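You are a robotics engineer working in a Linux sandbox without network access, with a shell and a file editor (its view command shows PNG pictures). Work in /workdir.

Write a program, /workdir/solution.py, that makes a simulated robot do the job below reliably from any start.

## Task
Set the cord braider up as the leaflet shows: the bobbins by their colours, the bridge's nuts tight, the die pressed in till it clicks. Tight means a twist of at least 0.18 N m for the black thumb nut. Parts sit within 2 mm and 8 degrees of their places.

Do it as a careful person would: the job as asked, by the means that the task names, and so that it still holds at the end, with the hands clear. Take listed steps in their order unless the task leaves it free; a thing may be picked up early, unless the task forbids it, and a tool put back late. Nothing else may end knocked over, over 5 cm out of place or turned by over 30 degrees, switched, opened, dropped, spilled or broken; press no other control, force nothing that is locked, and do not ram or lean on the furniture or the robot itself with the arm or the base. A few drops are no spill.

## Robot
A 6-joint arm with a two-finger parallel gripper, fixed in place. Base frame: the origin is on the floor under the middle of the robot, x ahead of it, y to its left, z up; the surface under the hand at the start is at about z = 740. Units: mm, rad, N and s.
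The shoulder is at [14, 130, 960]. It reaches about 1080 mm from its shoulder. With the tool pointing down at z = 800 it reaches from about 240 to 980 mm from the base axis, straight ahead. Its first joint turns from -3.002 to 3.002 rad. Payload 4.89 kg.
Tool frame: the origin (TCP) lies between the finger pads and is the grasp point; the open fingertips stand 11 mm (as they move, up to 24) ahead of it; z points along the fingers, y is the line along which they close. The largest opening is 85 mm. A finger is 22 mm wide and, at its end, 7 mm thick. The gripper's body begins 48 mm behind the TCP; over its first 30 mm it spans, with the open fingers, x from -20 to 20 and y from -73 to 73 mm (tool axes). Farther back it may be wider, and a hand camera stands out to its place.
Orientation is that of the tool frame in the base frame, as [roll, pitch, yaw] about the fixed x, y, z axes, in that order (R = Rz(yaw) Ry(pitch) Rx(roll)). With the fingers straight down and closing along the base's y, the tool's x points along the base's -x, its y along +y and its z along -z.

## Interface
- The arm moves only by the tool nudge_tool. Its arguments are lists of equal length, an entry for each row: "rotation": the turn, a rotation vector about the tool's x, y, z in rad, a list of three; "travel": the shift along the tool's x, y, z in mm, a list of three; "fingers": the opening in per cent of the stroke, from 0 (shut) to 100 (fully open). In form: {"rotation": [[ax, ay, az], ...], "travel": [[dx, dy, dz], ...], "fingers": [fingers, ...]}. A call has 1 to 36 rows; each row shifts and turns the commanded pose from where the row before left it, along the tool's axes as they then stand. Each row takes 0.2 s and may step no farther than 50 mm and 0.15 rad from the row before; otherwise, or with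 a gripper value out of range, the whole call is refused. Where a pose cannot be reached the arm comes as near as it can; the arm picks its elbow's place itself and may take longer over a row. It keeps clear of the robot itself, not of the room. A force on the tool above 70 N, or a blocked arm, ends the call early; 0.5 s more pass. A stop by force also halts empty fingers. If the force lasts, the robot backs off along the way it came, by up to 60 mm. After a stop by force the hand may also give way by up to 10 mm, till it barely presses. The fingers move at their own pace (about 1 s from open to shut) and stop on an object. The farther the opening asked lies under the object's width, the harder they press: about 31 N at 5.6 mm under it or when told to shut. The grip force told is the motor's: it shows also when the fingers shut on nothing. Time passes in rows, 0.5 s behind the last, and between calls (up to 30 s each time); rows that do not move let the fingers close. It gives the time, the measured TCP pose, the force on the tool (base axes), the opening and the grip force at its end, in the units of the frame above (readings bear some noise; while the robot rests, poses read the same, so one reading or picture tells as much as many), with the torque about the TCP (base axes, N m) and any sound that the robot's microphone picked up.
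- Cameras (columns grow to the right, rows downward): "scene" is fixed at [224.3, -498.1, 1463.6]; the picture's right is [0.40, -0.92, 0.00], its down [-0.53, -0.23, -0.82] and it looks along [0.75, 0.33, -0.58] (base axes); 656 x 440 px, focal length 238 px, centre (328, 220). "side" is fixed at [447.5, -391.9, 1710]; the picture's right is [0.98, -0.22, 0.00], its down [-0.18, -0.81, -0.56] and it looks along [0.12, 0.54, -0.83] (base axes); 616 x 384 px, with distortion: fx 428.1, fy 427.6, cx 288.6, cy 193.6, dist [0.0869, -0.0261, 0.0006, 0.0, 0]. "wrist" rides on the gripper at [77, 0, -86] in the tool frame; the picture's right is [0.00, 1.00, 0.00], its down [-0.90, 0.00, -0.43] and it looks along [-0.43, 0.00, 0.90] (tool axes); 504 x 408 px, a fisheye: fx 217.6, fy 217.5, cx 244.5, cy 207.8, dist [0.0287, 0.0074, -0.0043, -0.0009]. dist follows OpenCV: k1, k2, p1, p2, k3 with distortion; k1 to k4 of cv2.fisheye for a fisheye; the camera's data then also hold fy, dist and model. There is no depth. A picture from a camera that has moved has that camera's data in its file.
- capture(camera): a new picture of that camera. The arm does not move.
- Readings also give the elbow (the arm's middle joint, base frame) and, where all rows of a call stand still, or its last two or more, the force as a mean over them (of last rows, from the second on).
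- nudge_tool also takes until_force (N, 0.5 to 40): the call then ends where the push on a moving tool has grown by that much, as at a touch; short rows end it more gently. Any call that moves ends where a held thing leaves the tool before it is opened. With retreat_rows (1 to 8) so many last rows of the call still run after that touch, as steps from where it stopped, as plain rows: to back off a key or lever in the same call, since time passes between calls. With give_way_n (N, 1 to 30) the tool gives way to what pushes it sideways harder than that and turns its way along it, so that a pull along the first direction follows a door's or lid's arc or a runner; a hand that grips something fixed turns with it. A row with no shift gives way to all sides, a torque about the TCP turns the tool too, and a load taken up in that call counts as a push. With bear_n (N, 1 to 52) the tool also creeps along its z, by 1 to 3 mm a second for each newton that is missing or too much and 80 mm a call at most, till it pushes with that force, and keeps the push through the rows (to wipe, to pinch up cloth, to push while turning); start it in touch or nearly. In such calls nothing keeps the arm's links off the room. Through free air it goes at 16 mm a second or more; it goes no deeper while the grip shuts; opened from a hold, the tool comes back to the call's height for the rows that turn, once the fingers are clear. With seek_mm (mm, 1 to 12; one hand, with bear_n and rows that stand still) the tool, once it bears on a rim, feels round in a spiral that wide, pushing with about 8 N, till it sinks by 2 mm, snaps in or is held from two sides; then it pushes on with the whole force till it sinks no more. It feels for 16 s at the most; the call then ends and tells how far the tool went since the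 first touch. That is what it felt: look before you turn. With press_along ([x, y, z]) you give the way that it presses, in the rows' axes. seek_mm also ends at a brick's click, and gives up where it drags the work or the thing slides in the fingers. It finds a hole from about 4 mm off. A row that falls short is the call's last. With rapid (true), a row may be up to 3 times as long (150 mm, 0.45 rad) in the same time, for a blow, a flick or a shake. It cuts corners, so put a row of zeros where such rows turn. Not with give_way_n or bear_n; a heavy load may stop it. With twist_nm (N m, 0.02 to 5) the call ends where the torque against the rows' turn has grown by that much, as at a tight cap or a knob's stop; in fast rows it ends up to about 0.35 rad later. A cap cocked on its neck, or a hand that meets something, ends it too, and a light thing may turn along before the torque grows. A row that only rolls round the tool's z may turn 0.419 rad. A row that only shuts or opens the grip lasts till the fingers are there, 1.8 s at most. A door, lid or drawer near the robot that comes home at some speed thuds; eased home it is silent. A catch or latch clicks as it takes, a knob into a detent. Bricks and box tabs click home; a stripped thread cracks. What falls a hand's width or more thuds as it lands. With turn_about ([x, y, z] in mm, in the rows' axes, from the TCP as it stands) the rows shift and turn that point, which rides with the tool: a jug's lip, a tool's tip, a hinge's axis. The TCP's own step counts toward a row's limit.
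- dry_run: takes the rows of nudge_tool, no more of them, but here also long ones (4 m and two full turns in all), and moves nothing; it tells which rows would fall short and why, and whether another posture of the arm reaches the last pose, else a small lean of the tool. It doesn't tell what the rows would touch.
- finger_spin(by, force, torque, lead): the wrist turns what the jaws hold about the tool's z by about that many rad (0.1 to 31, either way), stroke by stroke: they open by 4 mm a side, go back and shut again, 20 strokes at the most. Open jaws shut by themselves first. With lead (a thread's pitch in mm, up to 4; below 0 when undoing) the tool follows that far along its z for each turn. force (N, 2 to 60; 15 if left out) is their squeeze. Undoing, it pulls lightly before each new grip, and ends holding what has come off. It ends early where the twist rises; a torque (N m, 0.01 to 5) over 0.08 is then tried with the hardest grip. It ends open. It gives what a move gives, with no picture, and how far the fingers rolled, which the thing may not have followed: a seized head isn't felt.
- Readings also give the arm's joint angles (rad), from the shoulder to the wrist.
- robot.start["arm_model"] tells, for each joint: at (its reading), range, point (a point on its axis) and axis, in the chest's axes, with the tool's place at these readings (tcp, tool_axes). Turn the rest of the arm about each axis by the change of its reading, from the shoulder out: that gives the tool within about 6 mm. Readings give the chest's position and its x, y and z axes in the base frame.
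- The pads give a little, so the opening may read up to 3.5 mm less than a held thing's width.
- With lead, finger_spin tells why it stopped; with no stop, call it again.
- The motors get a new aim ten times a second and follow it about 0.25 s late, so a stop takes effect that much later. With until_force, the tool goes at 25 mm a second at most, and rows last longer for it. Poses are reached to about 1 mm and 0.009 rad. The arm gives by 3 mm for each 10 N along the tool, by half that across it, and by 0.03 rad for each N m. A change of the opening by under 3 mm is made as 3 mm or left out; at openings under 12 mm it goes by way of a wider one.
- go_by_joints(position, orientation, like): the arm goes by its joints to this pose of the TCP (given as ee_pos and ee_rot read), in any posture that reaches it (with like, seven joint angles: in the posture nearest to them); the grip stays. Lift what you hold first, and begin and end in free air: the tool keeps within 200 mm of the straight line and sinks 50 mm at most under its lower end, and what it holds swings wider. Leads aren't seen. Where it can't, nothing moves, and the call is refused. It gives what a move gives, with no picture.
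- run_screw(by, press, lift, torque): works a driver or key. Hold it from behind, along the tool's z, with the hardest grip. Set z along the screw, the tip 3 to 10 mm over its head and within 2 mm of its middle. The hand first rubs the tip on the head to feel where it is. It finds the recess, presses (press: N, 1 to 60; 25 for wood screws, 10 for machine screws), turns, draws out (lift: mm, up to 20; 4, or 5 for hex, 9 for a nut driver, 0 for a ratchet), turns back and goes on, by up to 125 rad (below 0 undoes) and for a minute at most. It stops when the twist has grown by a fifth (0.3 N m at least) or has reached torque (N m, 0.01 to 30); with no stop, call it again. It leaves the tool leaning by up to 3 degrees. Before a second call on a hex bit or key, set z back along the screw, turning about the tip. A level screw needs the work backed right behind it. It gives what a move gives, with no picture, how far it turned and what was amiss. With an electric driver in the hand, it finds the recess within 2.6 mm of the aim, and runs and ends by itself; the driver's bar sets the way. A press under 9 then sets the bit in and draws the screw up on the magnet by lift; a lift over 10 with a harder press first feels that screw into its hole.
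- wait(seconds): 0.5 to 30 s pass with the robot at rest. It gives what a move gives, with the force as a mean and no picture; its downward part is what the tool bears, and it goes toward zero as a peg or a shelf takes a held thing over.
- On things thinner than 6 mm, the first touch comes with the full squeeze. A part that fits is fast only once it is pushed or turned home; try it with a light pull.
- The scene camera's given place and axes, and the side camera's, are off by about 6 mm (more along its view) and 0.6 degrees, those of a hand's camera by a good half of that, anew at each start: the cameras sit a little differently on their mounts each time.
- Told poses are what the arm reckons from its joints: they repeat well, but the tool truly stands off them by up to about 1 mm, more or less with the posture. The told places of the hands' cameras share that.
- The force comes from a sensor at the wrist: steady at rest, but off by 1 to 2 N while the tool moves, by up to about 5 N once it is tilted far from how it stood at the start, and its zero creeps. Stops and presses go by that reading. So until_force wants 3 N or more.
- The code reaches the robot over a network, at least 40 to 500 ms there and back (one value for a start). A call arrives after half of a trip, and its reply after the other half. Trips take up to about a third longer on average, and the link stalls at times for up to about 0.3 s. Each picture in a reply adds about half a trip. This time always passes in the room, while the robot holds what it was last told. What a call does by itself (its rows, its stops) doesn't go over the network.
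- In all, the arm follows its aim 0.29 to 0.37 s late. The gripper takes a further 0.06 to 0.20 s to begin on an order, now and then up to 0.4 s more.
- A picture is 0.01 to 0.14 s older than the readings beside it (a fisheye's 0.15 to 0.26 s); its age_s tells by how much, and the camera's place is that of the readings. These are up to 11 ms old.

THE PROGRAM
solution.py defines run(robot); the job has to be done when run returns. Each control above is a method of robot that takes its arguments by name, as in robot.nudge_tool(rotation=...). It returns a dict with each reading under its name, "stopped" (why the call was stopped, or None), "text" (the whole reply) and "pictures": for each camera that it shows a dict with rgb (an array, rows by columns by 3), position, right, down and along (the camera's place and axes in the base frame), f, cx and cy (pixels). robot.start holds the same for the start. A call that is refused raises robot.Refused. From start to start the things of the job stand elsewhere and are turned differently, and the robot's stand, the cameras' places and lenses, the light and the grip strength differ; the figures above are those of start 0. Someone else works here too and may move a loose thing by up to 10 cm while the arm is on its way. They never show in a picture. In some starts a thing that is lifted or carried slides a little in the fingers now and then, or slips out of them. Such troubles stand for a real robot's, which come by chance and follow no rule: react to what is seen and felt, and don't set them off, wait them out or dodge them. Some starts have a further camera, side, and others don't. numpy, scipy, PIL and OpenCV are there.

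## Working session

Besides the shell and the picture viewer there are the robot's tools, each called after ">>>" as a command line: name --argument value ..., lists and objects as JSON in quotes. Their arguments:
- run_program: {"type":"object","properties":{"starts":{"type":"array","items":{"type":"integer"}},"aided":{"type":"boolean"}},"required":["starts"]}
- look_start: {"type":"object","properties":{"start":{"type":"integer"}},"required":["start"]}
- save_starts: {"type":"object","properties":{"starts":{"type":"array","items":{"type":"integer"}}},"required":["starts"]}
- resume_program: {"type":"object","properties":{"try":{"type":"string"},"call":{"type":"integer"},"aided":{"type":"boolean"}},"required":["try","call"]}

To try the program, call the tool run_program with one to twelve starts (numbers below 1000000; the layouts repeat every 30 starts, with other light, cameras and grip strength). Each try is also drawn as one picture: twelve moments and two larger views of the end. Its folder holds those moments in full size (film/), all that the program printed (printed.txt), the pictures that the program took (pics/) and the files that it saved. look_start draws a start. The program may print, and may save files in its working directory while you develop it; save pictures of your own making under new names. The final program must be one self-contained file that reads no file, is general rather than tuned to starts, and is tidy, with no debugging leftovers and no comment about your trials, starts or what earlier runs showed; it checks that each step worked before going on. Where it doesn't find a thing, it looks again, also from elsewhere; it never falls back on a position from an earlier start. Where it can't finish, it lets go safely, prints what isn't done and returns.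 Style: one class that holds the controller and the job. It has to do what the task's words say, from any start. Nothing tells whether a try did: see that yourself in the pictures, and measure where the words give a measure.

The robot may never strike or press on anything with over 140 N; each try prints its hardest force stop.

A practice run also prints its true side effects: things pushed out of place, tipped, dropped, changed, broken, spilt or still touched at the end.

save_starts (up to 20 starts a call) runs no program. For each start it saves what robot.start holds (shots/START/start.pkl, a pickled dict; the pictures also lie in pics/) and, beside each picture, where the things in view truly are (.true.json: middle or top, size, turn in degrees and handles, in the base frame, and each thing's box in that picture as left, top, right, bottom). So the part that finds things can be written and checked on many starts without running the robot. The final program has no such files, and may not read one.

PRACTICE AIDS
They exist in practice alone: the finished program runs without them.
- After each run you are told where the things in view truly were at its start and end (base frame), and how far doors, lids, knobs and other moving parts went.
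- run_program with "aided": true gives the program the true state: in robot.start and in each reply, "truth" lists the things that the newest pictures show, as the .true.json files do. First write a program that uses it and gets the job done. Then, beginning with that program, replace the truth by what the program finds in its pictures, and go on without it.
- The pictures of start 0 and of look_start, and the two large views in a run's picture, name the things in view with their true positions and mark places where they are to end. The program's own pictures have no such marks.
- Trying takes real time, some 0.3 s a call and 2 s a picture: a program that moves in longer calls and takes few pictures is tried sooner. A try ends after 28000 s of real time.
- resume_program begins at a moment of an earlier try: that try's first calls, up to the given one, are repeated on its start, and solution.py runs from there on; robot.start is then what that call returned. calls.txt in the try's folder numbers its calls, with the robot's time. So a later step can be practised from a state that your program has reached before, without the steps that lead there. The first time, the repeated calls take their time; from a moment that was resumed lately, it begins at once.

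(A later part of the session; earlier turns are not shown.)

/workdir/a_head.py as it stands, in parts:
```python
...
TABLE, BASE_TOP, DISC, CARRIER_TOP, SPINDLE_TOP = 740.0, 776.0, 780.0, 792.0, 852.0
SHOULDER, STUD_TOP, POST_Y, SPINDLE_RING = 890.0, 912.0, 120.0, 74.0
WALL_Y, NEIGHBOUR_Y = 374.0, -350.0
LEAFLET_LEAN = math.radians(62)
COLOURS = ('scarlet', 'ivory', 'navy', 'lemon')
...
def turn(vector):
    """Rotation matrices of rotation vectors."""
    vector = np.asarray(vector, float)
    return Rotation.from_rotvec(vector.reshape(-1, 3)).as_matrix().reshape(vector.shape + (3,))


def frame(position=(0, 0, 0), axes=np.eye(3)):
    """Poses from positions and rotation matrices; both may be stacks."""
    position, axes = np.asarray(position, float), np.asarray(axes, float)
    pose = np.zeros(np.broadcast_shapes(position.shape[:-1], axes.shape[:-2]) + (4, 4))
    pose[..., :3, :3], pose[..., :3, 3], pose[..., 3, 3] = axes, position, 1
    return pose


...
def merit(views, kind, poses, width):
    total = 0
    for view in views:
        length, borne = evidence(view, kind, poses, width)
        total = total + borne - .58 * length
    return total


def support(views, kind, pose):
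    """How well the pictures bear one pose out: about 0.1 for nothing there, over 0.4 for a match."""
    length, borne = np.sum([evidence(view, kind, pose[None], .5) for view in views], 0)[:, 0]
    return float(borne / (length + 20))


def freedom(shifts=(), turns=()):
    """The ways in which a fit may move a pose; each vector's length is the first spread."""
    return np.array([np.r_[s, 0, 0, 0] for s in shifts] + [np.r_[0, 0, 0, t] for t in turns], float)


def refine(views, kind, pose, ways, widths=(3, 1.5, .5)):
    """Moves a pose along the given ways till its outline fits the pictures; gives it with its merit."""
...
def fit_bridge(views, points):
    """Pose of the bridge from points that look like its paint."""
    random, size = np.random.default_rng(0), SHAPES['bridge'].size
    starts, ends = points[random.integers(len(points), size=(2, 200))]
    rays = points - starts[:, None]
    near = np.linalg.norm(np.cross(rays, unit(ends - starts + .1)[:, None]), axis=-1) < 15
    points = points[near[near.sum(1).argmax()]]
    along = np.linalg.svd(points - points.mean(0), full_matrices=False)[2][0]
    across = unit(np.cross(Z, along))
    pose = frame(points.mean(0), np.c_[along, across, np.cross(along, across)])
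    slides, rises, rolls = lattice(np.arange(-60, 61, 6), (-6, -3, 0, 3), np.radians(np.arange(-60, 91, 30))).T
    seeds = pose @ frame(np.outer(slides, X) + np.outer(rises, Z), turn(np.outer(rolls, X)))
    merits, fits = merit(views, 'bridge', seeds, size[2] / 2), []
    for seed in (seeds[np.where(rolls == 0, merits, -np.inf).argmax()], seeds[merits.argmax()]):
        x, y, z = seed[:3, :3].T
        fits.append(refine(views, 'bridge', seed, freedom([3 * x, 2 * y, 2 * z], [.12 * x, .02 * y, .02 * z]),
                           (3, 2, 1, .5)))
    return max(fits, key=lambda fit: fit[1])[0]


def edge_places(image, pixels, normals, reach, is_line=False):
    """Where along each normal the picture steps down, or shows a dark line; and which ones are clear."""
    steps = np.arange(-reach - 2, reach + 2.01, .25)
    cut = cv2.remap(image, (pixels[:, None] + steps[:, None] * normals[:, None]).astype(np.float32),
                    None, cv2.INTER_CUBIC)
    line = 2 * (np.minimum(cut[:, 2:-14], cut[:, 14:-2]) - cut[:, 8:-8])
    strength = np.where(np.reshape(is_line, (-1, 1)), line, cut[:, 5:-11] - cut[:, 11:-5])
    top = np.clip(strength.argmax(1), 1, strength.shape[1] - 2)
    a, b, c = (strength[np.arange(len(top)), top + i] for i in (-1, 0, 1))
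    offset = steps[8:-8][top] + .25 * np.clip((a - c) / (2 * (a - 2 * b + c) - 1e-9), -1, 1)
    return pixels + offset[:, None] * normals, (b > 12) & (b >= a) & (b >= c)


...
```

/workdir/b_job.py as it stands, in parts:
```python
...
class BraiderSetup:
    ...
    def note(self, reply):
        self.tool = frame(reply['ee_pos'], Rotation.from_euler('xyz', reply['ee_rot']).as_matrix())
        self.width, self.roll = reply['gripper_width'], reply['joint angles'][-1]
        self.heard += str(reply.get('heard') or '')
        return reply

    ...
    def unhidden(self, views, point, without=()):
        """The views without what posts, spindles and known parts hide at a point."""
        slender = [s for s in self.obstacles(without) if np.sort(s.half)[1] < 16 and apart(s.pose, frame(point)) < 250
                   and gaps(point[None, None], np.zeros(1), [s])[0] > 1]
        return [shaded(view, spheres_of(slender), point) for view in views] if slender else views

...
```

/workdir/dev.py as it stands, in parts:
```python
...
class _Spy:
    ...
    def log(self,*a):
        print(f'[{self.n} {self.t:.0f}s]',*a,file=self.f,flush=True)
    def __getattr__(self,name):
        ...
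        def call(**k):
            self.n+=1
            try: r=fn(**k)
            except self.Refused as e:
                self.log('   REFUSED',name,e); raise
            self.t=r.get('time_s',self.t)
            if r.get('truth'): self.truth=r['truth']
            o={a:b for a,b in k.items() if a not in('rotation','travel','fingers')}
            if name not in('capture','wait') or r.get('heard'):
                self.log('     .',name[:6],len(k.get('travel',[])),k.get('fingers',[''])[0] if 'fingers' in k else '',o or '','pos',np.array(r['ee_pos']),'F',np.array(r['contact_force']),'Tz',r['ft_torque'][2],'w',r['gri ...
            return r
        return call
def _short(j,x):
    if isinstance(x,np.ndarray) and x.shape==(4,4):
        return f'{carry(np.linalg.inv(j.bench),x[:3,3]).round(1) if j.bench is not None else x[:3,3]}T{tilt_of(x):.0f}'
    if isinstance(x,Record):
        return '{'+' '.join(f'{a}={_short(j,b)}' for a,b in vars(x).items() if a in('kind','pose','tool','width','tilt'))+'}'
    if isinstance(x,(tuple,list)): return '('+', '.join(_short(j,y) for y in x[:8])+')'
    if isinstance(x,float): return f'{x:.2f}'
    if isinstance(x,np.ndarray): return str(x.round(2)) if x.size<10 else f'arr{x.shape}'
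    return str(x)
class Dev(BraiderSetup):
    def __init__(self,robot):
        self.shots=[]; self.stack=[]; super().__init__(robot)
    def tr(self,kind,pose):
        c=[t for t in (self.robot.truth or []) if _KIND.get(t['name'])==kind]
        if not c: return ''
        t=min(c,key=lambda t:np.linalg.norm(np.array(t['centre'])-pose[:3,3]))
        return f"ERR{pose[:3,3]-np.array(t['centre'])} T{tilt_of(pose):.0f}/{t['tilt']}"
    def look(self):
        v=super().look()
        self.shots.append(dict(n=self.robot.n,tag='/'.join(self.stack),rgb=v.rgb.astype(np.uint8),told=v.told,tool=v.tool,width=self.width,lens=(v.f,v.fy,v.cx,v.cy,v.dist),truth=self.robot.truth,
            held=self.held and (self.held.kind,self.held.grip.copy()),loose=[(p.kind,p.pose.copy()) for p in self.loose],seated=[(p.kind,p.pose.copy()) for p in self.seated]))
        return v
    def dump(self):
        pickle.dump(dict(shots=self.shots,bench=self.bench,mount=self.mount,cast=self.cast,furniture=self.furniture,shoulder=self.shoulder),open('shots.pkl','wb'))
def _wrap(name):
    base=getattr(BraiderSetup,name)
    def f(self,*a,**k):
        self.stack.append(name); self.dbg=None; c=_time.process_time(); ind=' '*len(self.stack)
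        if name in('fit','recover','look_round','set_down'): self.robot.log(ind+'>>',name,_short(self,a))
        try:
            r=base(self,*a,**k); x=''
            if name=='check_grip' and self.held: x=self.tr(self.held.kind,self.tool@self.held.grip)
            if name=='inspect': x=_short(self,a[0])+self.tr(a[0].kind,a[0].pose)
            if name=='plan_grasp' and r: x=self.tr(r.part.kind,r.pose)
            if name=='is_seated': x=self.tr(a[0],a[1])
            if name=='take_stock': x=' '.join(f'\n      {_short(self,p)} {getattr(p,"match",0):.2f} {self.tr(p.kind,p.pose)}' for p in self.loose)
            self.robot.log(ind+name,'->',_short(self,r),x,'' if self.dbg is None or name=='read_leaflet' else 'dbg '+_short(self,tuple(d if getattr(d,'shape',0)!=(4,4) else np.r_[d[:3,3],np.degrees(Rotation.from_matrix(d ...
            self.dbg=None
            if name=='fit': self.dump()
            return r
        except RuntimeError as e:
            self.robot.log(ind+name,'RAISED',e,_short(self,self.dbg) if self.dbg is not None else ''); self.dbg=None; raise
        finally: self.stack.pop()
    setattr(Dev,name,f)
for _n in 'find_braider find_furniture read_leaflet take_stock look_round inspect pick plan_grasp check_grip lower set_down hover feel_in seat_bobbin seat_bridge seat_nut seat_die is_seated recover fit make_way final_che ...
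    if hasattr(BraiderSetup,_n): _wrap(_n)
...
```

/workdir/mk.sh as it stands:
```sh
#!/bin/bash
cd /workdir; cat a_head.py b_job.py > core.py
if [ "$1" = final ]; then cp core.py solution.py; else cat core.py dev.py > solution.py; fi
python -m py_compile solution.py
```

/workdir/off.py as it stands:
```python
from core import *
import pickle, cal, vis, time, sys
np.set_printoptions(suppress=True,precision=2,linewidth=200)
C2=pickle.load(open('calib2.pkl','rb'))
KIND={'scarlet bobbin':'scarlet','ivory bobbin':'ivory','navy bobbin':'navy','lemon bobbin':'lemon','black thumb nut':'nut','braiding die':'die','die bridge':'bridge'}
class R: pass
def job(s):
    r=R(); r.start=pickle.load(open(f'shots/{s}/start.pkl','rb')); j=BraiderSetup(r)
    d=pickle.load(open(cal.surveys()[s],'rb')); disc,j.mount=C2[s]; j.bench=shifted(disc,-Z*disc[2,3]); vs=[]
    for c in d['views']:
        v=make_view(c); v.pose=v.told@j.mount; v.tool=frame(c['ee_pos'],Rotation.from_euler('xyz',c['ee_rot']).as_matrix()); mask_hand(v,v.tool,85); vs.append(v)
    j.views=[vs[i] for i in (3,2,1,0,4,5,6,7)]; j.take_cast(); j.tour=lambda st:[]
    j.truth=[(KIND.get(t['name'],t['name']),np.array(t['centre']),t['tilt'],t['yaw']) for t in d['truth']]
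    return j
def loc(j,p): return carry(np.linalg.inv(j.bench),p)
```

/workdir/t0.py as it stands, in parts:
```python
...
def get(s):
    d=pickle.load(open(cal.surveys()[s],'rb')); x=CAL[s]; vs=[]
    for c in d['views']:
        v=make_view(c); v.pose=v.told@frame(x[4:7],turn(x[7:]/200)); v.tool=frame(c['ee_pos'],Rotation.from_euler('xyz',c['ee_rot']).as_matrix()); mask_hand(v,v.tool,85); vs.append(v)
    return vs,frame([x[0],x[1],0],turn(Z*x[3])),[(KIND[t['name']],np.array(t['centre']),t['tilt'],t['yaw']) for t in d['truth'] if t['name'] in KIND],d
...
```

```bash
            if place is None:
                return False
            enough = min(depth / 2, 20 if kind in COLOURS else 6)
            if self.lower(place, 5) < enough or kind != 'bridge' and self.feel_in(place, 7) < enough:
                return True
            self.line(shifted(self.aim, Z * (depth + 14 - self.height_over(place))))
        return False

    def place(self, kind, seat):
        """Brings the held part into its seat and lets it go; tells whether that worked."""
        if kind == 'nut':
            if not self.insert(shifted(seat, Z * THREAD), 8):
                return False
            rows = max(1, min(10, int((2.9 - self.roll) / .3)))
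            self.nudge([.3 * Z] * rows, [np.zeros(3)] * rows, bear_n=5)
            self.aim = self.tool
            self.set_opening(self.held.width + 11)
            return True
        if kind == 'die':
            placed = self.insert(seat, 6)
            if placed:
                self.stay(bear_n=24)
        elif kind == 'bridge':
            placed = self.insert(seat, STUD_TOP - SHOULDER, ((0, 0), (0, 0), (0, 1.5), (0, -1.5), (1.5, 0), (-1.5, 0)))
        else:
            placed = self.insert(seat, SPINDLE_TOP - CARRIER_TOP)
        if placed:
            self.let_go()
        return placed

    def go_over(self, point, opening):
        """Brings the upright hand to where its fingertips are just over a point."""
        tools = frame(point + Z * (fingertip(opening) + 12), turn(np.outer(np.radians(np.arange(0, 360, 10)), Z)) @ DOWN)
        solids, swing = self.obstacles(), np.linalg.norm((tools - self.tool)[:, :3, :3], axis=(1, 2))
        best = self.choose(tools, swing, lambda i: self.room(tools[i], opening, solids))
        if best is None:
            raise RuntimeError('the hand has no room over the bridge')
        self.travel(tools[best], opening)
        self.line_up(tools[best])

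    def tighten(self, seat):
        """Screws down the nut that stands on a stud till the twist has risen."""
        shape = SHAPES['nut']
        if np.linalg.norm((self.tool - seat)[:2, 3]) > 4 or self.tool[2, 3] > seat[2, 3] + 45:
            self.go_over(seat[:3, 3] + Z * (shape.high + THREAD), 2 * shape.radius + 11)
        self.line(frame(np.r_[self.aim[:2, 3], seat[2, 3] + shape.high + fingertip(2 * shape.radius) - 5.5],
                        self.aim[:3, :3]), until_force=6)
        stopped = None
        for _ in range(4):
            stopped = stopped or self.note(self.robot.finger_spin(by=31, lead=1, torque=TWIST, force=15))['stopped']
        self.aim = self.tool
        self.line(backed(self.aim, APPROACH))
        if 'twist' not in (stopped or ''):
            raise RuntimeError(f'the nut did not come tight ({stopped})')

    def press_home(self, seat):
        """Presses the die with the shut fingertips, unless its click has been heard."""
        for force in (30, 40):
            if not self.clicked():
                self.go_over(seat[:3, 3] + Z * (SHAPES['die'].high + 8), 0)
                self.line(shifted(self.aim, -Z * 24), until_force=5)
                if self.tool[2, 3] - fingertip(0) < seat[2, 3] + SHAPES['die'].high + 4:
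                    self.stay(bear_n=force)
                self.line(backed(self.aim, APPROACH))
        if not self.clicked():
            raise RuntimeError('the die did not click')

    def clicked(self):
        return 'snap' in self.heard or 'click' in self.heard

    def fetch(self, kind, seat):
        """Does one handling that gets a part of a kind nearer to its seat; tells whether it is in."""
        parts = sorted((part for part in self.loose if part.kind == kind), key=lambda part: (
            not self.on_braider(part.pose), not part.checked, apart(part.pose, self.tool)))
        if not parts:
            raise RuntimeError(f'no {kind} part was found')
        for part in parts[:1] if self.on_braider(parts[0].pose) else parts:
            if not part.checked:
                self.inspect(part)
            off = part.pose[:3, 3] - seat[:3, 3] - Z * THREAD / 2 * (kind == 'nut')
            if math.hypot(*off[:2]) < 3 and abs(off[2]) < (6 if kind == 'nut' else 3.5):
                self.loose = [other for other in self.loose if other is not part]
                return True
            grasp = self.plan_grasp(part)
            if grasp:
                self.pick(grasp)
                square = kind in COLOURS or kind == 'bridge' or self.held.grip[2, 2] < -.995
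                if grasp.tilt == 0 and square and self.place(kind, seat):
                    if kind != 'nut' and self.sees(kind, seat) is None:
                        raise RuntimeError(f'the {kind} part is not in its seat')
                    return True
                self.set_down(min(grasp.tilt, 90))
                return False
        self.make_way(parts[0])
        return False

    def fit(self, kind, seat):
        """Gets one part of a kind home in its seat, looking round anew whenever something goes amiss."""
        lost, self.heard = False, ''
        for _ in range(TRIES):
            try:
                if lost:
                    self.recover()
                    self.look_round()
                lost = False
                if self.fetch(kind, seat):
                    if kind == 'nut':
                        self.tighten(seat)
                    if kind == 'die':
                        self.press_home(seat)
                    self.seated.append(Record(kind=kind, pose=seat))
                    return
            except (RuntimeError, self.robot.Refused) as trouble:
                print('Trying again:', trouble)
                lost = True
        raise RuntimeError(f'the {kind} part could not be fitted')

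    def review(self):
        """Looks over the braider; a part that isn't in its seat counts as loose again."""
        views, seated = self.tour([MIDDLE_VIEW] + BRAIDER_VIEWS), []
        for part in self.seated:
            shown = self.unhidden(views, part.pose[:3, 3], [part])
            fit = refine(shown, part.kind, part.pose, freedom([X, Y]), (1, .5))[0]
            match = support(shown, part.kind, fit)
            seated += [part] * (match > MATCH - .2)
        if len(seated) < len(self.seated):
            self.seated = seated
            self.look_round()

    # ------------------------------------------------------------ the leaflet's steps

    def steps(self, pattern):
        """The leaflet's steps in their order: each part's kind and its pose when fitted."""
        bobbins = [(colour, shifted(spindle, Z * (CARRIER_TOP - BOBBIN.low))) for colour in COLOURS
                   for spindle, wanted in zip(self.spindles(), pattern) if wanted == colour]
        top = SHOULDER + SHAPES['bridge'].size[2]
        return (bobbins + [('bridge', self.bench @ frame(Z * (SHOULDER + top) / 2, turn(Z * math.pi / 2)))]
                + [('nut', self.bench @ frame((0, y, top - SHAPES['nut'].low))) for y in (-POST_Y, POST_Y)]
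                + [('die', self.bench @ frame(Z * (top - SHAPES['die'].steps[0][1])))])

    def work_through(self, steps):
        """Does those of the steps that aren't done, till a look over the braider shows them all done."""
        for attempt in range(4):
            left = [(kind, seat) for kind, seat in steps if not any(part.pose is seat for part in self.seated)]
            if not left:
                return
            for kind, seat in left if attempt < 3 else []:
                self.fit(kind, seat)
            self.review()
        raise RuntimeError('parts do not stay in their seats')

    def run(self):
        try:
            self.find_braider()
            self.find_furniture()
            steps = self.steps(self.read_leaflet())
            self.take_stock()
            self.work_through([step for step in steps if step[0] in COLOURS])
            self.work_through(steps)
            print('The braider is set up.')
        except (RuntimeError, self.robot.Refused) as trouble:
            left = [kind for kind, count in COUNTS.items()
                    for _ in range(count - sum(part.kind == kind for part in self.seated))]
            print(f'Stopped: {trouble}. Not fitted: {", ".join(left) or "nothing"}.')
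            if self.bench is not None:
                self.recover()


def run(robot):
    BraiderSetup(robot).run()
'''
rep('''COUNTS = dict(''','''BRAIDER_VIEWS = [(-70, -100, 1070, 50, 64.5), (-70, 100, 1070, -50, 64.5)]

COUNTS = dict(''')
rep("(-300, -150, 1070, 0, 70)]\n\n","(-300, -150, 1070, 0, 70)]\n")
rep("TRIES = 8           # handlings of one part before giving up\n","TRIES = 16          # handlings of one part before giving up\nAPPROACH = 65.0     # the hand comes and leaves this far along its axis\nTHREAD = 6.0        # a nut screws down this far\n")
rep('''        view = make_view(self.robot.capture(camera='wrist')['pictures']['wrist'])
''','''        reply = self.robot.capture(camera='wrist')
        self.heard += str(reply.get('heard') or '')
        view = make_view(reply['pictures']['wrist'])
''')
open('b_job.py','w').write(s)
s=open('a_head.py').read()
rep("import functools\n","import contextlib\nimport functools\n")
open('a_head.py','w').write(s)
EOF
./mk.sh; cat > t7.py <<'EOF'
from off import *
for s in map(int,sys.argv[1:]):
    j=job(s); j.find_furniture(); t=time.time(); j.take_stock(); o=f'{s} {time.time()-t:.0f}s '; t=time.time()
    pickle.dump((j.furniture,j.loose),open(f'v/stock{s}.pkl','wb'))
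    if len(j.loose)!=12: o+=f'N={len(j.loose)} '
    for p in sorted(j.loose,key=lambda p:list(COUNTS).index(p.kind)):
        tr=min([t for t in j.truth if t[0]==p.kind],key=lambda t:np.linalg.norm(t[1]-p.pose[:3,3])); e=np.linalg.norm(tr[1]-p.pose[:3,3]); ti=tilt_of(p.pose); ti=min(ti,180-ti) if p.kind in COLOURS+('bridge',) else ti
        if e>4.5 or abs(ti-tr[2])>12 or p.kind=='bridge': o+=f'[{p.kind} e{(p.pose[:3,3]-tr[1]).round(1)} T{ti:.0f}/{tr[2]}] '
        g=j.plan_grasp(p)
        if g is None:
            o+=f'NONE:{p.kind}{loc(j,p.pose[:3,3]).round().astype(int)}T{ti:.0f} alone:{j.plan_grasp(p,j.loose) is not None} '
        else:
            lean=180-tilt_of(g.tool); beta=np.degrees(np.arccos(np.clip(-g.tool[:3,2]@g.pose[:3,2],-1,1)))
            rm=j.work_room(g.tool[None],g.width,g.opening,j.obstacles([p]),g.lift)[0]
            if g.tilt>0 or rm<1 or lean>50 or g.lift<50 or g.opening-g.width!=11: o+=f'{p.kind[:3]}T{ti:.0f}:l{lean:.0f}b{beta:.0f}w{g.width}+{g.opening-g.width}^{g.lift}>{g.tilt:.0f}r{rm:.1f} '
        j.loose=[q for q in j.loose if q is not p]
    print(o,f'{time.time()-t:.0f}s',flush=True)
EOF
export OMP_NUM_THREADS=1; (python t7.py $(seq 0 2 29) > o1.txt 2>&1 &  python t7.py $(seq 1 2 29) > o2.txt 2>&1; wait); sort -n o1.txt o2.txt
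```

```text
0 7s [bridge e[-0.4  0.1 -0.6] T3/0]  1s
1 7s [bridge e[-0.1 -0.9 -1. ] T2/0]  1s
2 7s [bridge e[-0.1  0.5 -1.3] T1/0]  1s
3 7s navT88:l50b38w30+11^50>0r4.3 [bridge e[ 0.2  0.1 -1.2] T2/0]  1s
4 8s [bridge e[-1.6  1.5 -1.3] T5/0]  1s
5 8s [bridge e[ 0.1  0.6 -2. ] T0/0]  1s
6 7s [bridge e[-1.5  1.3 -0.3] T1/0] [die e[-0.9 -1.4  0.4] T71/90]  1s
7 7s [bridge e[-0.3 -0.5 -0.5] T2/0]  1s
8 7s [bridge e[-0.9 -1.   0.7] T4/0]  1s
9 7s [bridge e[-1.  -0.3 -0.9] T4/0]  1s
10 8s [bridge e[ 1.3 -0.1 -1.5] T5/0]  1s
11 8s [bridge e[ 0.5  1.5 -1.3] T3/0]  1s
12 8s scaT87:l19b98w30+11^50>90r2.6 [bridge e[-0.1 -1.1 -1.2] T2/0]  1s
13 7s [bridge e[-1.  -0.2 -0.9] T1/0]  1s
14 7s [bridge e[ 0.9  0.  -1.3] T3/0]  1s
15 8s [bridge e[ 1.4  0.9 -1.3] T8/0]  2s
16 8s lemT87:l18b105w30+11^50>90r4.6 [bridge e[-3.3 -0.2 -0.8] T6/0]  1s
17 7s [bridge e[ 0.1  1.2 -1.6] T5/0]  1s
18 7s [bridge e[ 0.6 -0.  -1.9] T4/0] dieT78:l3b75w22+11^50>50r6.8  2s
19 10s scaT88:l21b68w30+11^50>90r5.0 lemT65:l57b120w30+11^50>0r7.5 [bridge e[ 1.1 -0.6 -3.3] T1/0]  1s
20 7s [bridge e[ 0.6  0.5 -1.2] T6/0]  1s
21 7s [bridge e[-1.3  0.2 -2.3] T8/0]  1s
22 7s navT0:l35b35w30+6^50>0r1.7 [bridge e[-0.1 -0.8  0. ] T2/0]  1s
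23 7s [bridge e[ 0.3  0.2 -1.5] T4/0] [nut e[-3.5 -0.3  3.8] T139/40] nutT139:l27b112w26+11^50>90r0.4  1s
24 7s [bridge e[ 1.  -0.6 -1.2] T2/0]  1s
25 7s [bridge e[-0.3 -0.6 -0.7] T4/0]  1s
26 8s [bridge e[-0.9 -0.4 -0. ] T2/0]  1s
27 9s ivoT89:l17b98w30+11^50>90r2.7 navT89:l21b68w30+11^50>90r7.2 [bridge e[ 0.8 -0.1 -2.1] T4/0]  1s
28 8s scaT0:l32b32w30+6^20>0r1.5 navT0:l40b40w30+6^50>0r2.7 [bridge e[ 0.3  0.3 -1.5] T5/0] [nut e[-0.4 -0.7 -2. ] T0/15]  2s
29 8s [bridge e[-0.3 -0.9 -0.2] T7/0]  1s
```

```bash
cd /workdir && python - <<'EOF'
s=open('a_head.py').read()
def rep(a,b):
    global s
    assert s.count(a)==1,a
    s=s.replace(a,b)
i=s.index("    merits, fits = merit(views, 'bridge', seeds"); j=s.index("def edge_places(")
s=s[:i]+'''    seed = seeds[merit(views, 'bridge', seeds, size[2] / 2).argmax()]
    x, y, z = seed[:3, :3].T
    ways = freedom([3 * x, 2 * y, 2 * z], [.15 * x, .02 * y, .02 * z])
    pose = refine(views, 'bridge', seed, ways, (3, 2, 1, .5))[0]
    rest = min(BRIDGE_REST, TABLE + size[2] / 2, key=lambda height: abs(height - pose[2, 3]))
    level = frame(np.r_[pose[:2, 3], rest], turn(Z * math.atan2(pose[1, 0], pose[0, 0])))
    level = refine(views, 'bridge', level, freedom([2 * X, 2 * Y], [.01 * Z]), (2, 1, .5))[0]
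    return level if support(views, 'bridge', level) > support(views, 'bridge', pose) - .08 else pose


'''+s[j:]
rep("WALL_Y, NEIGHBOUR_Y = 374.0, -350.0","WALL_Y, NEIGHBOUR_Y, BRIDGE_REST = 374.0, -350.0, 762.0")
open('a_head.py','w').write(s)

s=open('dev.py').read()
rep("class Dev(BraiderSetup):",'''DROPS=0
class Dev(BraiderSetup):
    def follow(self,path,**o):
        if not hasattr(self,'rng'): self.rng=np.random.default_rng(int(abs(self.tool[:3,3].sum()*10))+SEED); self.dropped={}
        if self.held and not o and len(path)>6 and self.stack[-1:]==['hover'] and self.rng.random()<DROPS*(2 if self.held.kind not in COLOURS else 1) and self.dropped.get(self.held.kind,0)<1:
            kind=self.held.kind; self.dropped[kind]=1; k=int(self.rng.integers(max(1,len(path)//3),len(path))); path=path[:36]
            poses=np.concatenate([self.aim[None],path]); st=np.linalg.inv(poses[:-1])@poses[1:]; k=min(k,len(path)-1)
            self.robot.log('   INJECT drop',kind,'row',k,'of',len(path),_short(self,path[k]))
            self.note(self.robot.nudge_tool(rotation=Rotation.from_matrix(st[:,:3,:3]).as_rotvec().tolist(),travel=st[:,:3,3].tolist(),fingers=[0.]*k+[(self.held.width+11)/.86]*(len(path)-k)))
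            self.opening=self.held.width+11; self.held=None; self.aim=self.tool; raise RuntimeError('injected '+kind)
        return super().follow(path,**o)
    def sees(self,kind,pose,without=()):
        r=super().sees(kind,pose,without); v=self.unhidden([self.last],pose[:3,3],without); q=pose if r is None else r
        self.robot.log('     sees',kind,r is not None,f'{support(v,kind,q):.2f}',q[:3,3]-pose[:3,3],self.tr(kind,q)); return r
    def review(self):
        n=len(self.seated); seated=list(self.seated); k=len(self.shots); self.recent=[]; super().review()
        self.robot.log('  review',n,len(self.seated),[f'{p.kind}{support(self.unhidden(self.recent[:3],p.pose[:3,3],[p]),p.kind,p.pose):.2f}' for p in seated])''')
rep("DROPS=0\n","DROPS=0\nSEED=0\n")
rep("        v=super().look()\n","        v=self.last=super().look(); self.recent=getattr(self,'recent',[])[-8:]+[v]\n")
rep("'find_braider find_furniture read_leaflet take_stock look_round inspect pick plan_grasp check_grip lower set_down hover feel_in seat_bobbin seat_bridge seat_nut seat_die is_seated recover fit make_way final_check'","'find_braider read_leaflet take_stock look_round inspect pick plan_grasp plan_push check_grip lower set_down hover feel_in tighten press_home recover fit make_way'")
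rep("if a in('kind','pose','tool','width','tilt')","if a in('kind','pose','tool','width','tilt','lift')")
rep("if name in('fit','recover','look_round','set_down')","if name in('fit','set_down','make_way')")
rep("""x=' '.join(f'\\n      {_short(self,p)} {getattr(p,"match",0):.2f} {self.tr(p.kind,p.pose)}' for p in self.loose)""","""x=f'N={len(self.loose)+len(self.seated)}'+' '.join(f'\\n      {_short(self,p)} {getattr(p,"match",0):.2f} {self.tr(p.kind,p.pose)}' for p in self.loose)""")
rep("r['text'][:400].replace('\\n',' | ') if name=='finger_spin' or 'seek_mm' in k else ''","{a:r[a] for a in ('fingers rolled','strokes') if a in r} or ''")
open('dev.py','w').write(s)
EOF
./mk.sh; export OMP_NUM_THREADS=1; (python t7.py 0 4 16 19 15 > o1.txt 2>&1 &  python t7.py 21 29 23 8 10 > o2.txt 2>&1; wait); sort -n o1.txt o2.txt | cut -c1-150
```

```text
0 7s [bridge e[-0.6  0.1  0. ] T0/0]  1s
4 8s [bridge e[-1.8  1.4  0. ] T0/0]  1s
8 7s [bridge e[-0.7 -1.1  0. ] T0/0]  1s
10 7s [bridge e[0.8 0.2 0. ] T0/0]  1s
15 6s [bridge e[1.2 0.9 0. ] T0/0]  1s
16 7s lemT87:l18b105w30+11^50>90r4.6 [bridge e[-3.4 -0.1  0. ] T0/0]  1s
19 10s scaT88:l21b68w30+11^50>90r5.0 lemT65:l57b120w30+11^50>0r7.5 [bridge e[0.5 0.1 0. ] T0/0]  1s
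21 7s [bridge e[-1.8  0.4  0. ] T0/0]  1s
23 7s [bridge e[-0.3  0.2  0. ] T0/0] [nut e[-3.5 -0.3  3.8] T139/40] nutT139:l27b112w26+11^50>90r0.4  1s
29 8s [bridge e[-0.3 -0.9  0. ] T0/0]  1s
```

>>> run_program --starts '[0,4,24,19,28,22,23,12,16,27]' --aided true

```text
start 0: the program ran to its end; ended at 1156 s after 374 calls; force stops 0; side effects: none; picture: runs/020_start0/film.png
truly, at the start (base frame, mm): scarlet bobbin middle [548.0, 250.0, 768.0], turned -18.0 degrees; ivory bobbin middle [502.0, 425.0, 768.0], turned -148.0 degrees; navy bobbin middle [903.0, 439.0, 768.0], turned 10.0 degrees; lemon bobbin middle [718.0, 279.0, 768.0], turned -92.0 degrees; ivory bobbin middle [805.0, 276.0, 771.0], turned -166.0 degrees; scarlet bobbin middle [748.0, 397.0, 776.0], turned -90.0 degrees; lemon bobbin middle [681.0, 467.0, 768.0], turned 76.0 degrees; navy bobbin middle [531.0, 329.0, 768.0], turned 101.0 degrees; die bridge middle [721.0, -58.0, 762.0], turned -3.0 degrees; black thumb nut middle [462.0, -137.0, 747.0], turned 93.0 degrees; black thumb nut middle [713.0, -188.0, 747.0], turned 122.0 degrees; braiding die middle [737.0, -117.0, 759.0], turned -86.0 degrees
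truly, at the end (base frame, mm): scarlet bobbin middle [747.0, 56.0, 820.0], turned 64.0 degrees; ivory bobbin middle [786.0, 96.0, 820.0], turned -153.0 degrees; navy bobbin middle [689.0, 57.0, 820.0], turned -49.0 degrees; lemon bobbin middle [747.0, 193.0, 820.0], turned 39.0 degrees; ivory bobbin middle [690.0, 193.0, 820.0], turned -166.0 degrees; scarlet bobbin middle [649.0, 153.0, 820.0], turned -89.0 degrees; lemon bobbin middle [650.0, 97.0, 820.0], turned 36.0 degrees; navy bobbin middle [786.0, 153.0, 820.0], turned 94.0 degrees; die bridge middle [719.0, 125.0, 894.0], turned -90.0 degrees; black thumb nut middle [718.0, 245.0, 905.0], turned 68.0 degrees; black thumb nut middle [718.0, 5.0, 905.0], turned 98.0 degrees; braiding die middle [719.0, 125.0, 900.0], turned 150.0 degrees; bobbin board middle [716.0, 365.0, 751.0], turned -90.0 degrees; braider leaflet middle [978.0, 104.0, 873.0], turned -89.0 degrees; bridge board middle [719.0, -85.0, 749.0], turned -93.0 degrees
Trying again: the scarlet part is not in the fingers
The braider is set up.
calls 374 time 1155.7

start 4: the program ran to its end; ended at 1626 s after 706 calls; force stops 0; side effects: none; picture: runs/020_start4/film.png
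truly, at the start (base frame, mm): scarlet bobbin middle [216.0, 691.0, 776.0], turned -127.0 degrees; ivory bobbin middle [90.0, 586.0, 768.0], turned -61.0 degrees; navy bobbin middle [229.0, 808.0, 776.0], turned 136.0 degrees; lemon bobbin middle [237.0, 627.0, 768.0], turned -119.0 degrees; ivory bobbin middle [300.0, 787.0, 776.0], turned 97.0 degrees; scarlet bobbin middle [181.0, 780.0, 776.0], turned -41.0 degrees; lemon bobbin middle [169.0, 713.0, 776.0], turned 45.0 degrees; navy bobbin middle [179.0, 521.0, 768.0], turned 171.0 degrees; die bridge middle [510.0, 435.0, 762.0], turned 46.0 degrees; black thumb nut middle [480.0, 324.0, 755.0], turned -44.0 degrees; black thumb nut middle [569.0, 328.0, 747.0], turned 58.0 degrees; braiding die middle [699.0, 430.0, 749.0], turned -109.0 degrees; pinion spindle middle [649.0, 288.0, 775.0], turned -45.0 degrees; brass bush middle [571.0, 211.0, 754.0], turned -45.0 degrees; pinion spindle middle [688.0, 250.0, 775.0], turned -45.0 degrees; brass bush middle [610.0, 172.0, 754.0], turned -45.0 degrees
truly, at the end (base frame, mm): scarlet bobbin middle [316.0, 532.0, 820.0], turned -121.0 degrees; ivory bobbin middle [452.0, 589.0, 820.0], turned -50.0 degrees; navy bobbin middle [412.0, 492.0, 820.0], turned 161.0 degrees; lemon bobbin middle [356.0, 630.0, 820.0], turned -114.0 degrees; ivory bobbin middle [316.0, 589.0, 820.0], turned 57.0 degrees; scarlet bobbin middle [452.0, 533.0, 820.0], turned -66.0 degrees; lemon bobbin middle [355.0, 493.0, 820.0], turned 40.0 degrees; navy bobbin middle [412.0, 630.0, 820.0], turned 167.0 degrees; die bridge middle [384.0, 561.0, 894.0], turned 135.0 degrees; black thumb nut middle [469.0, 476.0, 905.0], turned -80.0 degrees; black thumb nut middle [298.0,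 645.0, 905.0], turned -106.0 degrees; braiding die middle [699.0, 430.0, 749.0], turned -109.0 degrees; bobbin board middle [184.0, 735.0, 751.0], turned -41.0 degrees
Trying again: the nut part is not where it was
Trying again: the nut part is not in the fingers
Trying again: the nut did not come tight (the grip shut on nothing)
Trying again: the nut part is not where it was
Trying again: the nut part is not where it was
Trying again: the nut part is not where it was
Trying again: the nut part is not where it was
Trying again: the nut part is not where it was
Trying again: the nut part is not where it was
Trying again: the nut part is not where it was
Trying again: the nut part is not where it was
Trying again: the nut part is not where it was
Trying again: the nut part is not where it was
Trying again: the nut part is not where it was
Trying again: the nut part is not where it was
Stopped: the nut part could not be fitted. Not fitted: nut, die.
calls 706 time 1625.6

start 24: the program did not end by itself; ended at 48 s after 28 calls; force stops 0; side effects: none; picture: runs/020_start24/film.png
truly, at the start (base frame, mm): scarlet bobbin middle [258.0, 608.0, 768.0], turned 25.0 degrees; ivory bobbin middle [27.0, 717.0, 768.0], turned -86.0 degrees; navy bobbin middle [238.0, 952.0, 776.0], turned -10.0 degrees; lemon bobbin middle [232.0, 874.0, 776.0], turned 98.0 degrees; ivory bobbin middle [318.0, 929.0, 776.0], turned 170.0 degrees; scarlet bobbin middle [192.0, 914.0, 776.0], turned 43.0 degrees; lemon bobbin middle [144.0, 871.0, 776.0], turned 120.0 degrees; navy bobbin middle [224.0, 678.0, 768.0], turned 137.0 degrees; die bridge middle [520.0, 566.0, 762.0], turned 45.0 degrees; black thumb nut middle [458.0, 350.0, 747.0], turned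 -124.0 degrees; black thumb nut middle [594.0, 492.0, 747.0], turned -178.0 degrees; braiding die middle [668.0, 541.0, 749.0], turned -29.0 degrees; brass bush middle [571.0, 352.0, 754.0], turned -45.0 degrees
truly, at the end (base frame, mm): scarlet bobbin middle [258.0, 608.0, 768.0], turned 25.0 degrees; ivory bobbin middle [27.0, 717.0, 768.0], turned -86.0 degrees; navy bobbin middle [238.0, 952.0, 776.0], turned -10.0 degrees; lemon bobbin middle [232.0, 874.0, 776.0], turned 98.0 degrees; ivory bobbin middle [318.0, 929.0, 776.0], turned 170.0 degrees; scarlet bobbin middle [192.0, 914.0, 776.0], turned 43.0 degrees; lemon bobbin middle [144.0, 871.0, 776.0], turned 120.0 degrees; navy bobbin middle [224.0, 678.0, 768.0], turned 137.0 degrees; die bridge middle [520.0, 566.0, 762.0], turned 45.0 degrees; black thumb nut middle [458.0, 350.0, 747.0], turned -124.0 degrees; black thumb nut middle [594.0, 492.0, 747.0], turned -178.0 degrees; braiding die middle [668.0, 541.0, 749.0], turned -29.0 degrees; bobbin board middle [212.0, 870.0, 751.0], turned -45.0 degrees; bridge board middle [540.0, 547.0, 749.0], turned -45.0 degrees; brass bush middle [571.0, 352.0, 754.0], turned -45.0 degrees; braider leaflet middle [564.0, 907.0, 873.0], turned -45.0 degrees

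start 19: the simulator could not run this start; take another

start 28: the program ran to its end; ended at 1430 s after 539 calls; force stops 0; side effects: none; picture: runs/020_start28/film.png
truly, at the start (base frame, mm): scarlet bobbin middle [671.0, 247.0, 768.0], turned -124.0 degrees; ivory bobbin middle [601.0, 433.0, 768.0], turned -49.0 degrees; navy bobbin middle [1051.0, 364.0, 768.0], turned -166.0 degrees; lemon bobbin middle [859.0, 326.0, 768.0], turned -75.0 degrees; ivory bobbin middle [928.0, 338.0, 771.0], turned -135.0 degrees; scarlet bobbin middle [989.0, 479.0, 768.0], turned 20.0 degrees; lemon bobbin middle [764.0, 441.0, 776.0], turned 124.0 degrees; navy bobbin middle [612.0, 278.0, 768.0], turned 90.0 degrees; die bridge middle [818.0, -18.0, 762.0], turned 0.0 degrees; black thumb nut middle [697.0, -104.0, 749.0], turned 93.0 degrees; black thumb nut middle [828.0, -118.0, 747.0], turned 140.0 degrees; braiding die middle [900.0, -107.0, 749.0], turned -40.0 degrees; brass bush middle [703.0, -205.0, 754.0], turned -90.0 degrees; bridge board middle [818.0, -45.0, 749.0], turned -90.0 degrees
truly, at the end (base frame, mm): scarlet bobbin middle [749.0, 204.0, 820.0], turned -125.0 degrees; ivory bobbin middle [789.0, 243.0, 820.0], turned -84.0 degrees; navy bobbin middle [789.0, 107.0, 820.0], turned -178.0 degrees; lemon bobbin middle [846.0, 244.0, 820.0], turned -75.0 degrees; ivory bobbin middle [886.0, 147.0, 820.0], turned -135.0 degrees; scarlet bobbin middle [847.0, 107.0, 820.0], turned -60.0 degrees; lemon bobbin middle [749.0, 147.0, 820.0], turned 108.0 degrees; navy bobbin middle [886.0, 204.0, 820.0], turned 100.0 degrees; die bridge middle [818.0, 176.0, 894.0], turned 90.0 degrees; black thumb nut middle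 [818.0, 295.0, 905.0], turned 59.0 degrees; black thumb nut middle [818.0, 55.0, 905.0], turned 108.0 degrees; braiding die middle [818.0, 176.0, 900.0], turned -35.0 degrees; bobbin board middle [816.0, 415.0, 751.0], turned -90.0 degrees; bridge board middle [818.0, -45.0, 749.0], turned -90.0 degrees; braider leaflet middle [1086.0, 51.0, 873.0], turned -90.0 degrees
Trying again: the hand met something over the navy part
Trying again: the hand met something over the navy part
Trying again: the hand met something over the navy part
Trying again: the hand met something over the navy part
Trying again: the hand met something over the navy part
Trying again: the navy part is not in the fingers
Trying again: the bridge part is not in the fingers
The braider is set up.
calls 539 time 1429.2

start 22: the simulator could not run this start; take another

start 23: the program ran to its end; ended at 985 s after 320 calls; force stops 0; side effects: none; picture: runs/020_start23/film.png
truly, at the start (base frame, mm): scarlet bobbin middle [649.0, 271.0, 776.0], turned -59.0 degrees; ivory bobbin middle [593.0, 356.0, 776.0], turned 49.0 degrees; navy bobbin middle [761.0, 401.0, 755.0], turned 0.0 degrees; lemon bobbin middle [730.0, 291.0, 776.0], turned 112.0 degrees; ivory bobbin middle [794.0, 217.0, 768.0], turned 102.0 degrees; scarlet bobbin middle [698.0, 347.0, 776.0], turned -90.0 degrees; lemon bobbin middle [682.0, 408.0, 768.0], turned -61.0 degrees; navy bobbin middle [476.0, 153.0, 768.0], turned 159.0 degrees; die bridge middle [669.0, -108.0, 762.0], turned -3.0 degrees; black thumb nut middle [517.0, -173.0, 750.0], turned 157.0 degrees; black thumb nut middle [611.0, -163.0, 755.0], turned 132.0 degrees; braiding die middle [768.0, -222.0, 749.0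], turned -8.0 degrees; bridge board middle [668.0, -135.0, 749.0], turned -93.0 degrees
truly, at the end (base frame, mm): scarlet bobbin middle [600.0, 103.0, 820.0], turned -58.0 degrees; ivory bobbin middle [737.0, 47.0, 820.0], turned 44.0 degrees; navy bobbin middle [639.0, 7.0, 820.0], turned 175.0 degrees; lemon bobbin middle [697.0, 143.0, 820.0], turned 102.0 degrees; ivory bobbin middle [640.0, 143.0, 820.0], turned 102.0 degrees; scarlet bobbin middle [696.0, 7.0, 820.0], turned -50.0 degrees; lemon bobbin middle [599.0, 46.0, 820.0], turned -101.0 degrees; navy bobbin middle [737.0, 103.0, 820.0], turned -177.0 degrees; die bridge middle [668.0, 75.0, 894.0], turned -90.0 degrees; black thumb nut middle [668.0, 195.0, 905.0], turned 139.0 degrees; black thumb nut middle [668.0, -45.0, 905.0], turned 89.0 degrees; braiding die middle [668.0, 75.0, 900.0], turned -12.0 degrees; bobbin board middle [666.0, 315.0, 751.0], turned -90.0 degrees; braider leaflet middle [929.0, 18.0, 873.0], turned -90.0 degrees; bridge board middle [668.0, -135.0, 749.0], turned -93.0 degrees
The braider is set up.
calls 320 time 985.0

start 12: the simulator could not run this start; take another

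start 16: the program ran to its end; ended at 1301 s after 409 calls; force stops 1, the hardest at 90 N; side effects: none; picture: runs/020_start16/film.png
truly, at the start (base frame, mm): scarlet bobbin middle [623.0, 105.0, 768.0], turned -65.0 degrees; ivory bobbin middle [646.0, 338.0, 776.0], turned 2.0 degrees; navy bobbin middle [866.0, 360.0, 776.0], turned -92.0 degrees; lemon bobbin middle [832.0, 243.0, 755.0], turned 178.0 degrees; ivory bobbin middle [901.0, 167.0, 768.0], turned 55.0 degrees; scarlet bobbin middle [795.0, 388.0, 776.0], turned -12.0 degrees; lemon bobbin middle [772.0, 290.0, 776.0], turned 16.0 degrees; navy bobbin middle [527.0, 128.0, 768.0], turned 92.0 degrees; die bridge middle [676.0, -114.0, 762.0], turned 7.0 degrees; black thumb nut middle [632.0, -247.0, 747.0], turned -147.0 degrees; black thumb nut middle [638.0, -169.0, 755.0], turned 63.0 degrees; braiding die middle [784.0, -186.0, 749.0], turned -100.0 degrees
truly, at the end (base frame, mm): scarlet bobbin middle [699.0, 103.0, 820.0], turned -66.0 degrees; ivory bobbin middle [836.0, 47.0, 820.0], turned -7.0 degrees; navy bobbin middle [836.0, 103.0, 820.0], turned -102.0 degrees; lemon bobbin middle [700.0, 47.0, 820.0], turned 6.0 degrees; ivory bobbin middle [739.0, 144.0, 820.0], turned 64.0 degrees; scarlet bobbin middle [796.0, 7.0, 820.0], turned -23.0 degrees; lemon bobbin middle [796.0, 143.0, 820.0], turned -24.0 degrees; navy bobbin middle [740.0, 6.0, 820.0], turned 96.0 degrees; die bridge middle [767.0, 75.0, 894.0], turned 90.0 degrees; black thumb nut middle [768.0, 195.0, 905.0], turned -174.0 degrees; black thumb nut middle [768.0, -45.0, 905.0], turned 86.0 degrees; braiding die middle [767.0, 75.0, 900.0], turned -101.0 degrees; bobbin board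 middle [767.0, 332.0, 751.0], turned -92.0 degrees; braider leaflet middle [1035.0, 92.0, 873.0], turned -90.0 degrees; bridge board middle [679.0, -141.0, 749.0], turned -83.0 degrees
Trying again: the arm stopped on its way (stopped in row 3: the force on the tool passed its limit at 90 N (the readings are from after the stop); the commanded pose is now the measured one)
The braider is set up.
calls 409 time 1300.4

start 27: the program did not end by itself; ended at 50 s after 35 calls; force stops 0; side effects: br bobbin0 is still touched; picture: runs/020_start27/film.png
truly, at the start (base frame, mm): scarlet bobbin middle [141.0, 754.0, 776.0], turned -45.0 degrees; ivory bobbin middle [-2.0, 782.0, 755.0], turned 74.0 degrees; navy bobbin middle [245.0, 939.0, 755.0], turned -37.0 degrees; lemon bobbin middle [199.0, 779.0, 776.0], turned -86.0 degrees; ivory bobbin middle [351.0, 776.0, 768.0], turned -29.0 degrees; scarlet bobbin middle [142.0, 865.0, 776.0], turned -22.0 degrees; lemon bobbin middle [52.0, 820.0, 768.0], turned -156.0 degrees; navy bobbin middle [48.0, 636.0, 768.0], turned 49.0 degrees; die bridge middle [450.0, 495.0, 762.0], turned 45.0 degrees; black thumb nut middle [258.0, 279.0, 747.0], turned -50.0 degrees; black thumb nut middle [521.0, 398.0, 747.0], turned -142.0 degrees; braiding die middle [558.0, 428.0, 749.0], turned -65.0 degrees; bridge board middle [469.0, 476.0, 749.0], turned -45.0 degrees; pinion spindle middle [578.0, 359.0, 775.0], turned -45.0 degrees; brass bush middle [501.0, 281.0, 754.0], turned -45.0 degrees
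truly, at the end (base frame, mm): scarlet bobbin middle [246.0, 604.0, 895.0], turned -45.0 degrees; ivory bobbin middle [-2.0, 782.0, 755.0], turned 74.0 degrees; navy bobbin middle [245.0, 939.0, 755.0], turned -37.0 degrees; lemon bobbin middle [199.0, 779.0, 776.0], turned -86.0 degrees; ivory bobbin middle [351.0, 776.0, 768.0], turned -29.0 degrees; scarlet bobbin middle [142.0, 865.0, 776.0], turned -22.0 degrees; lemon bobbin middle [52.0, 820.0, 768.0], turned -156.0 degrees; navy bobbin middle [48.0, 636.0, 768.0], turned 49.0 degrees; die bridge middle [450.0, 495.0, 762.0], turned 45.0 degrees; black thumb nut middle [258.0, 279.0, 747.0], turned -50.0 degrees; black thumb nut middle [521.0, 398.0, 747.0], turned -142.0 degrees; braiding die middle [558.0, 428.0, 749.0], turned -65.0 degrees; bobbin board middle [142.0, 799.0, 751.0], turned -45.0 degrees; bridge board middle [469.0, 476.0, 749.0], turned -45.0 degrees; braider leaflet middle [510.0, 816.0, 873.0], turned -46.0 degrees; pinion spindle middle [578.0, 359.0, 775.0], turned -45.0 degrees
```

```bash
cd /workdir; ls runs | tail -12; for s in 24 27 19; do ls runs/020_start$s; cat runs/020_start$s/printed.txt; tail -3 runs/020_start$s/log.txt | cut -c1-200;  tail -2 runs/020_start$s/calls.txt; done; free -m; cat /sys/fs/cgroup/memory.max /sys/fs/cgroup/memory.events 2>/dev/null; OMP_NUM_THREADS=1 /usr/bin/time -v python t7.py 24 2>&1 | grep -E 'Maximum res|^24'
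```

```text
018_start4
019_start0
020_start0
020_start12
020_start16
020_start19
020_start22
020_start23
020_start24
020_start27
020_start28
020_start4
calls.txt
film
film.png
log.txt
pics
printed.txt
solution.py
[24 34s]   plan_grasp -> {pose=[-155.2   22.1  768.1]T0 tool=[-155.2   22.1  793.5]T180 width=30 lift=50 tilt=0.00} ERR[ 1.11 -0.24  0.09] T0/0  cpu0
[25 45s]      . nudge_ 4 100.0  pos [401.8 667.7 901.1] F [-0.1 -0.2  0.2] Tz 0.01 w 85.0 q6 0.012   
[26 47s]      . nudge_ 4 47.674418604651166  pos [259.4 607.3 859.1] F [ 0.1 -0.1  0.1] Tz 0.0 w 40.2 q6 0.0   
27 47.9 s wait
28 48.1 s capture
calls.txt
film
film.png
log.txt
pics
printed.txt
solution.py
[32 45s]      . nudge_ 2 0.0 {'until_force': 20} pos [142.5 754.5 851.3] F [ 0.2  0.  -0.8] Tz -0.01 w 29.2 q6 1.286   
[32 45s]   pick -> None   cpu0
[33 48s]      . nudge_ 9 0.0  pos [246.5 603.4 920. ] F [-0.1  0.4 -0.7] Tz -0.01 w 29.2 q6 1.059   
34 49.9 s wait
35 50.2 s capture
log.txt
pics
printed.txt
solution.py
[22 28s]      . nudge_ 5 100.0  pos [953.6 -16.2 942.7] F [0.2 0.2 0.7] Tz 0.0 w 85.0 q6 -0.178   
[24 30s]  find_braider -> None   cpu2
[24 30s]  read_leaflet -> (navy, lemon, ivory, scarlet, lemon, navy, scarlet, ivory)   cpu0
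               total        used        free      shared  buff/cache   available
Mem:            3984         355        3561          13         290        3629
Swap:              0           0           0tail: cannot open 'runs/020_start19/calls.txt' for reading: No such file or directory
```

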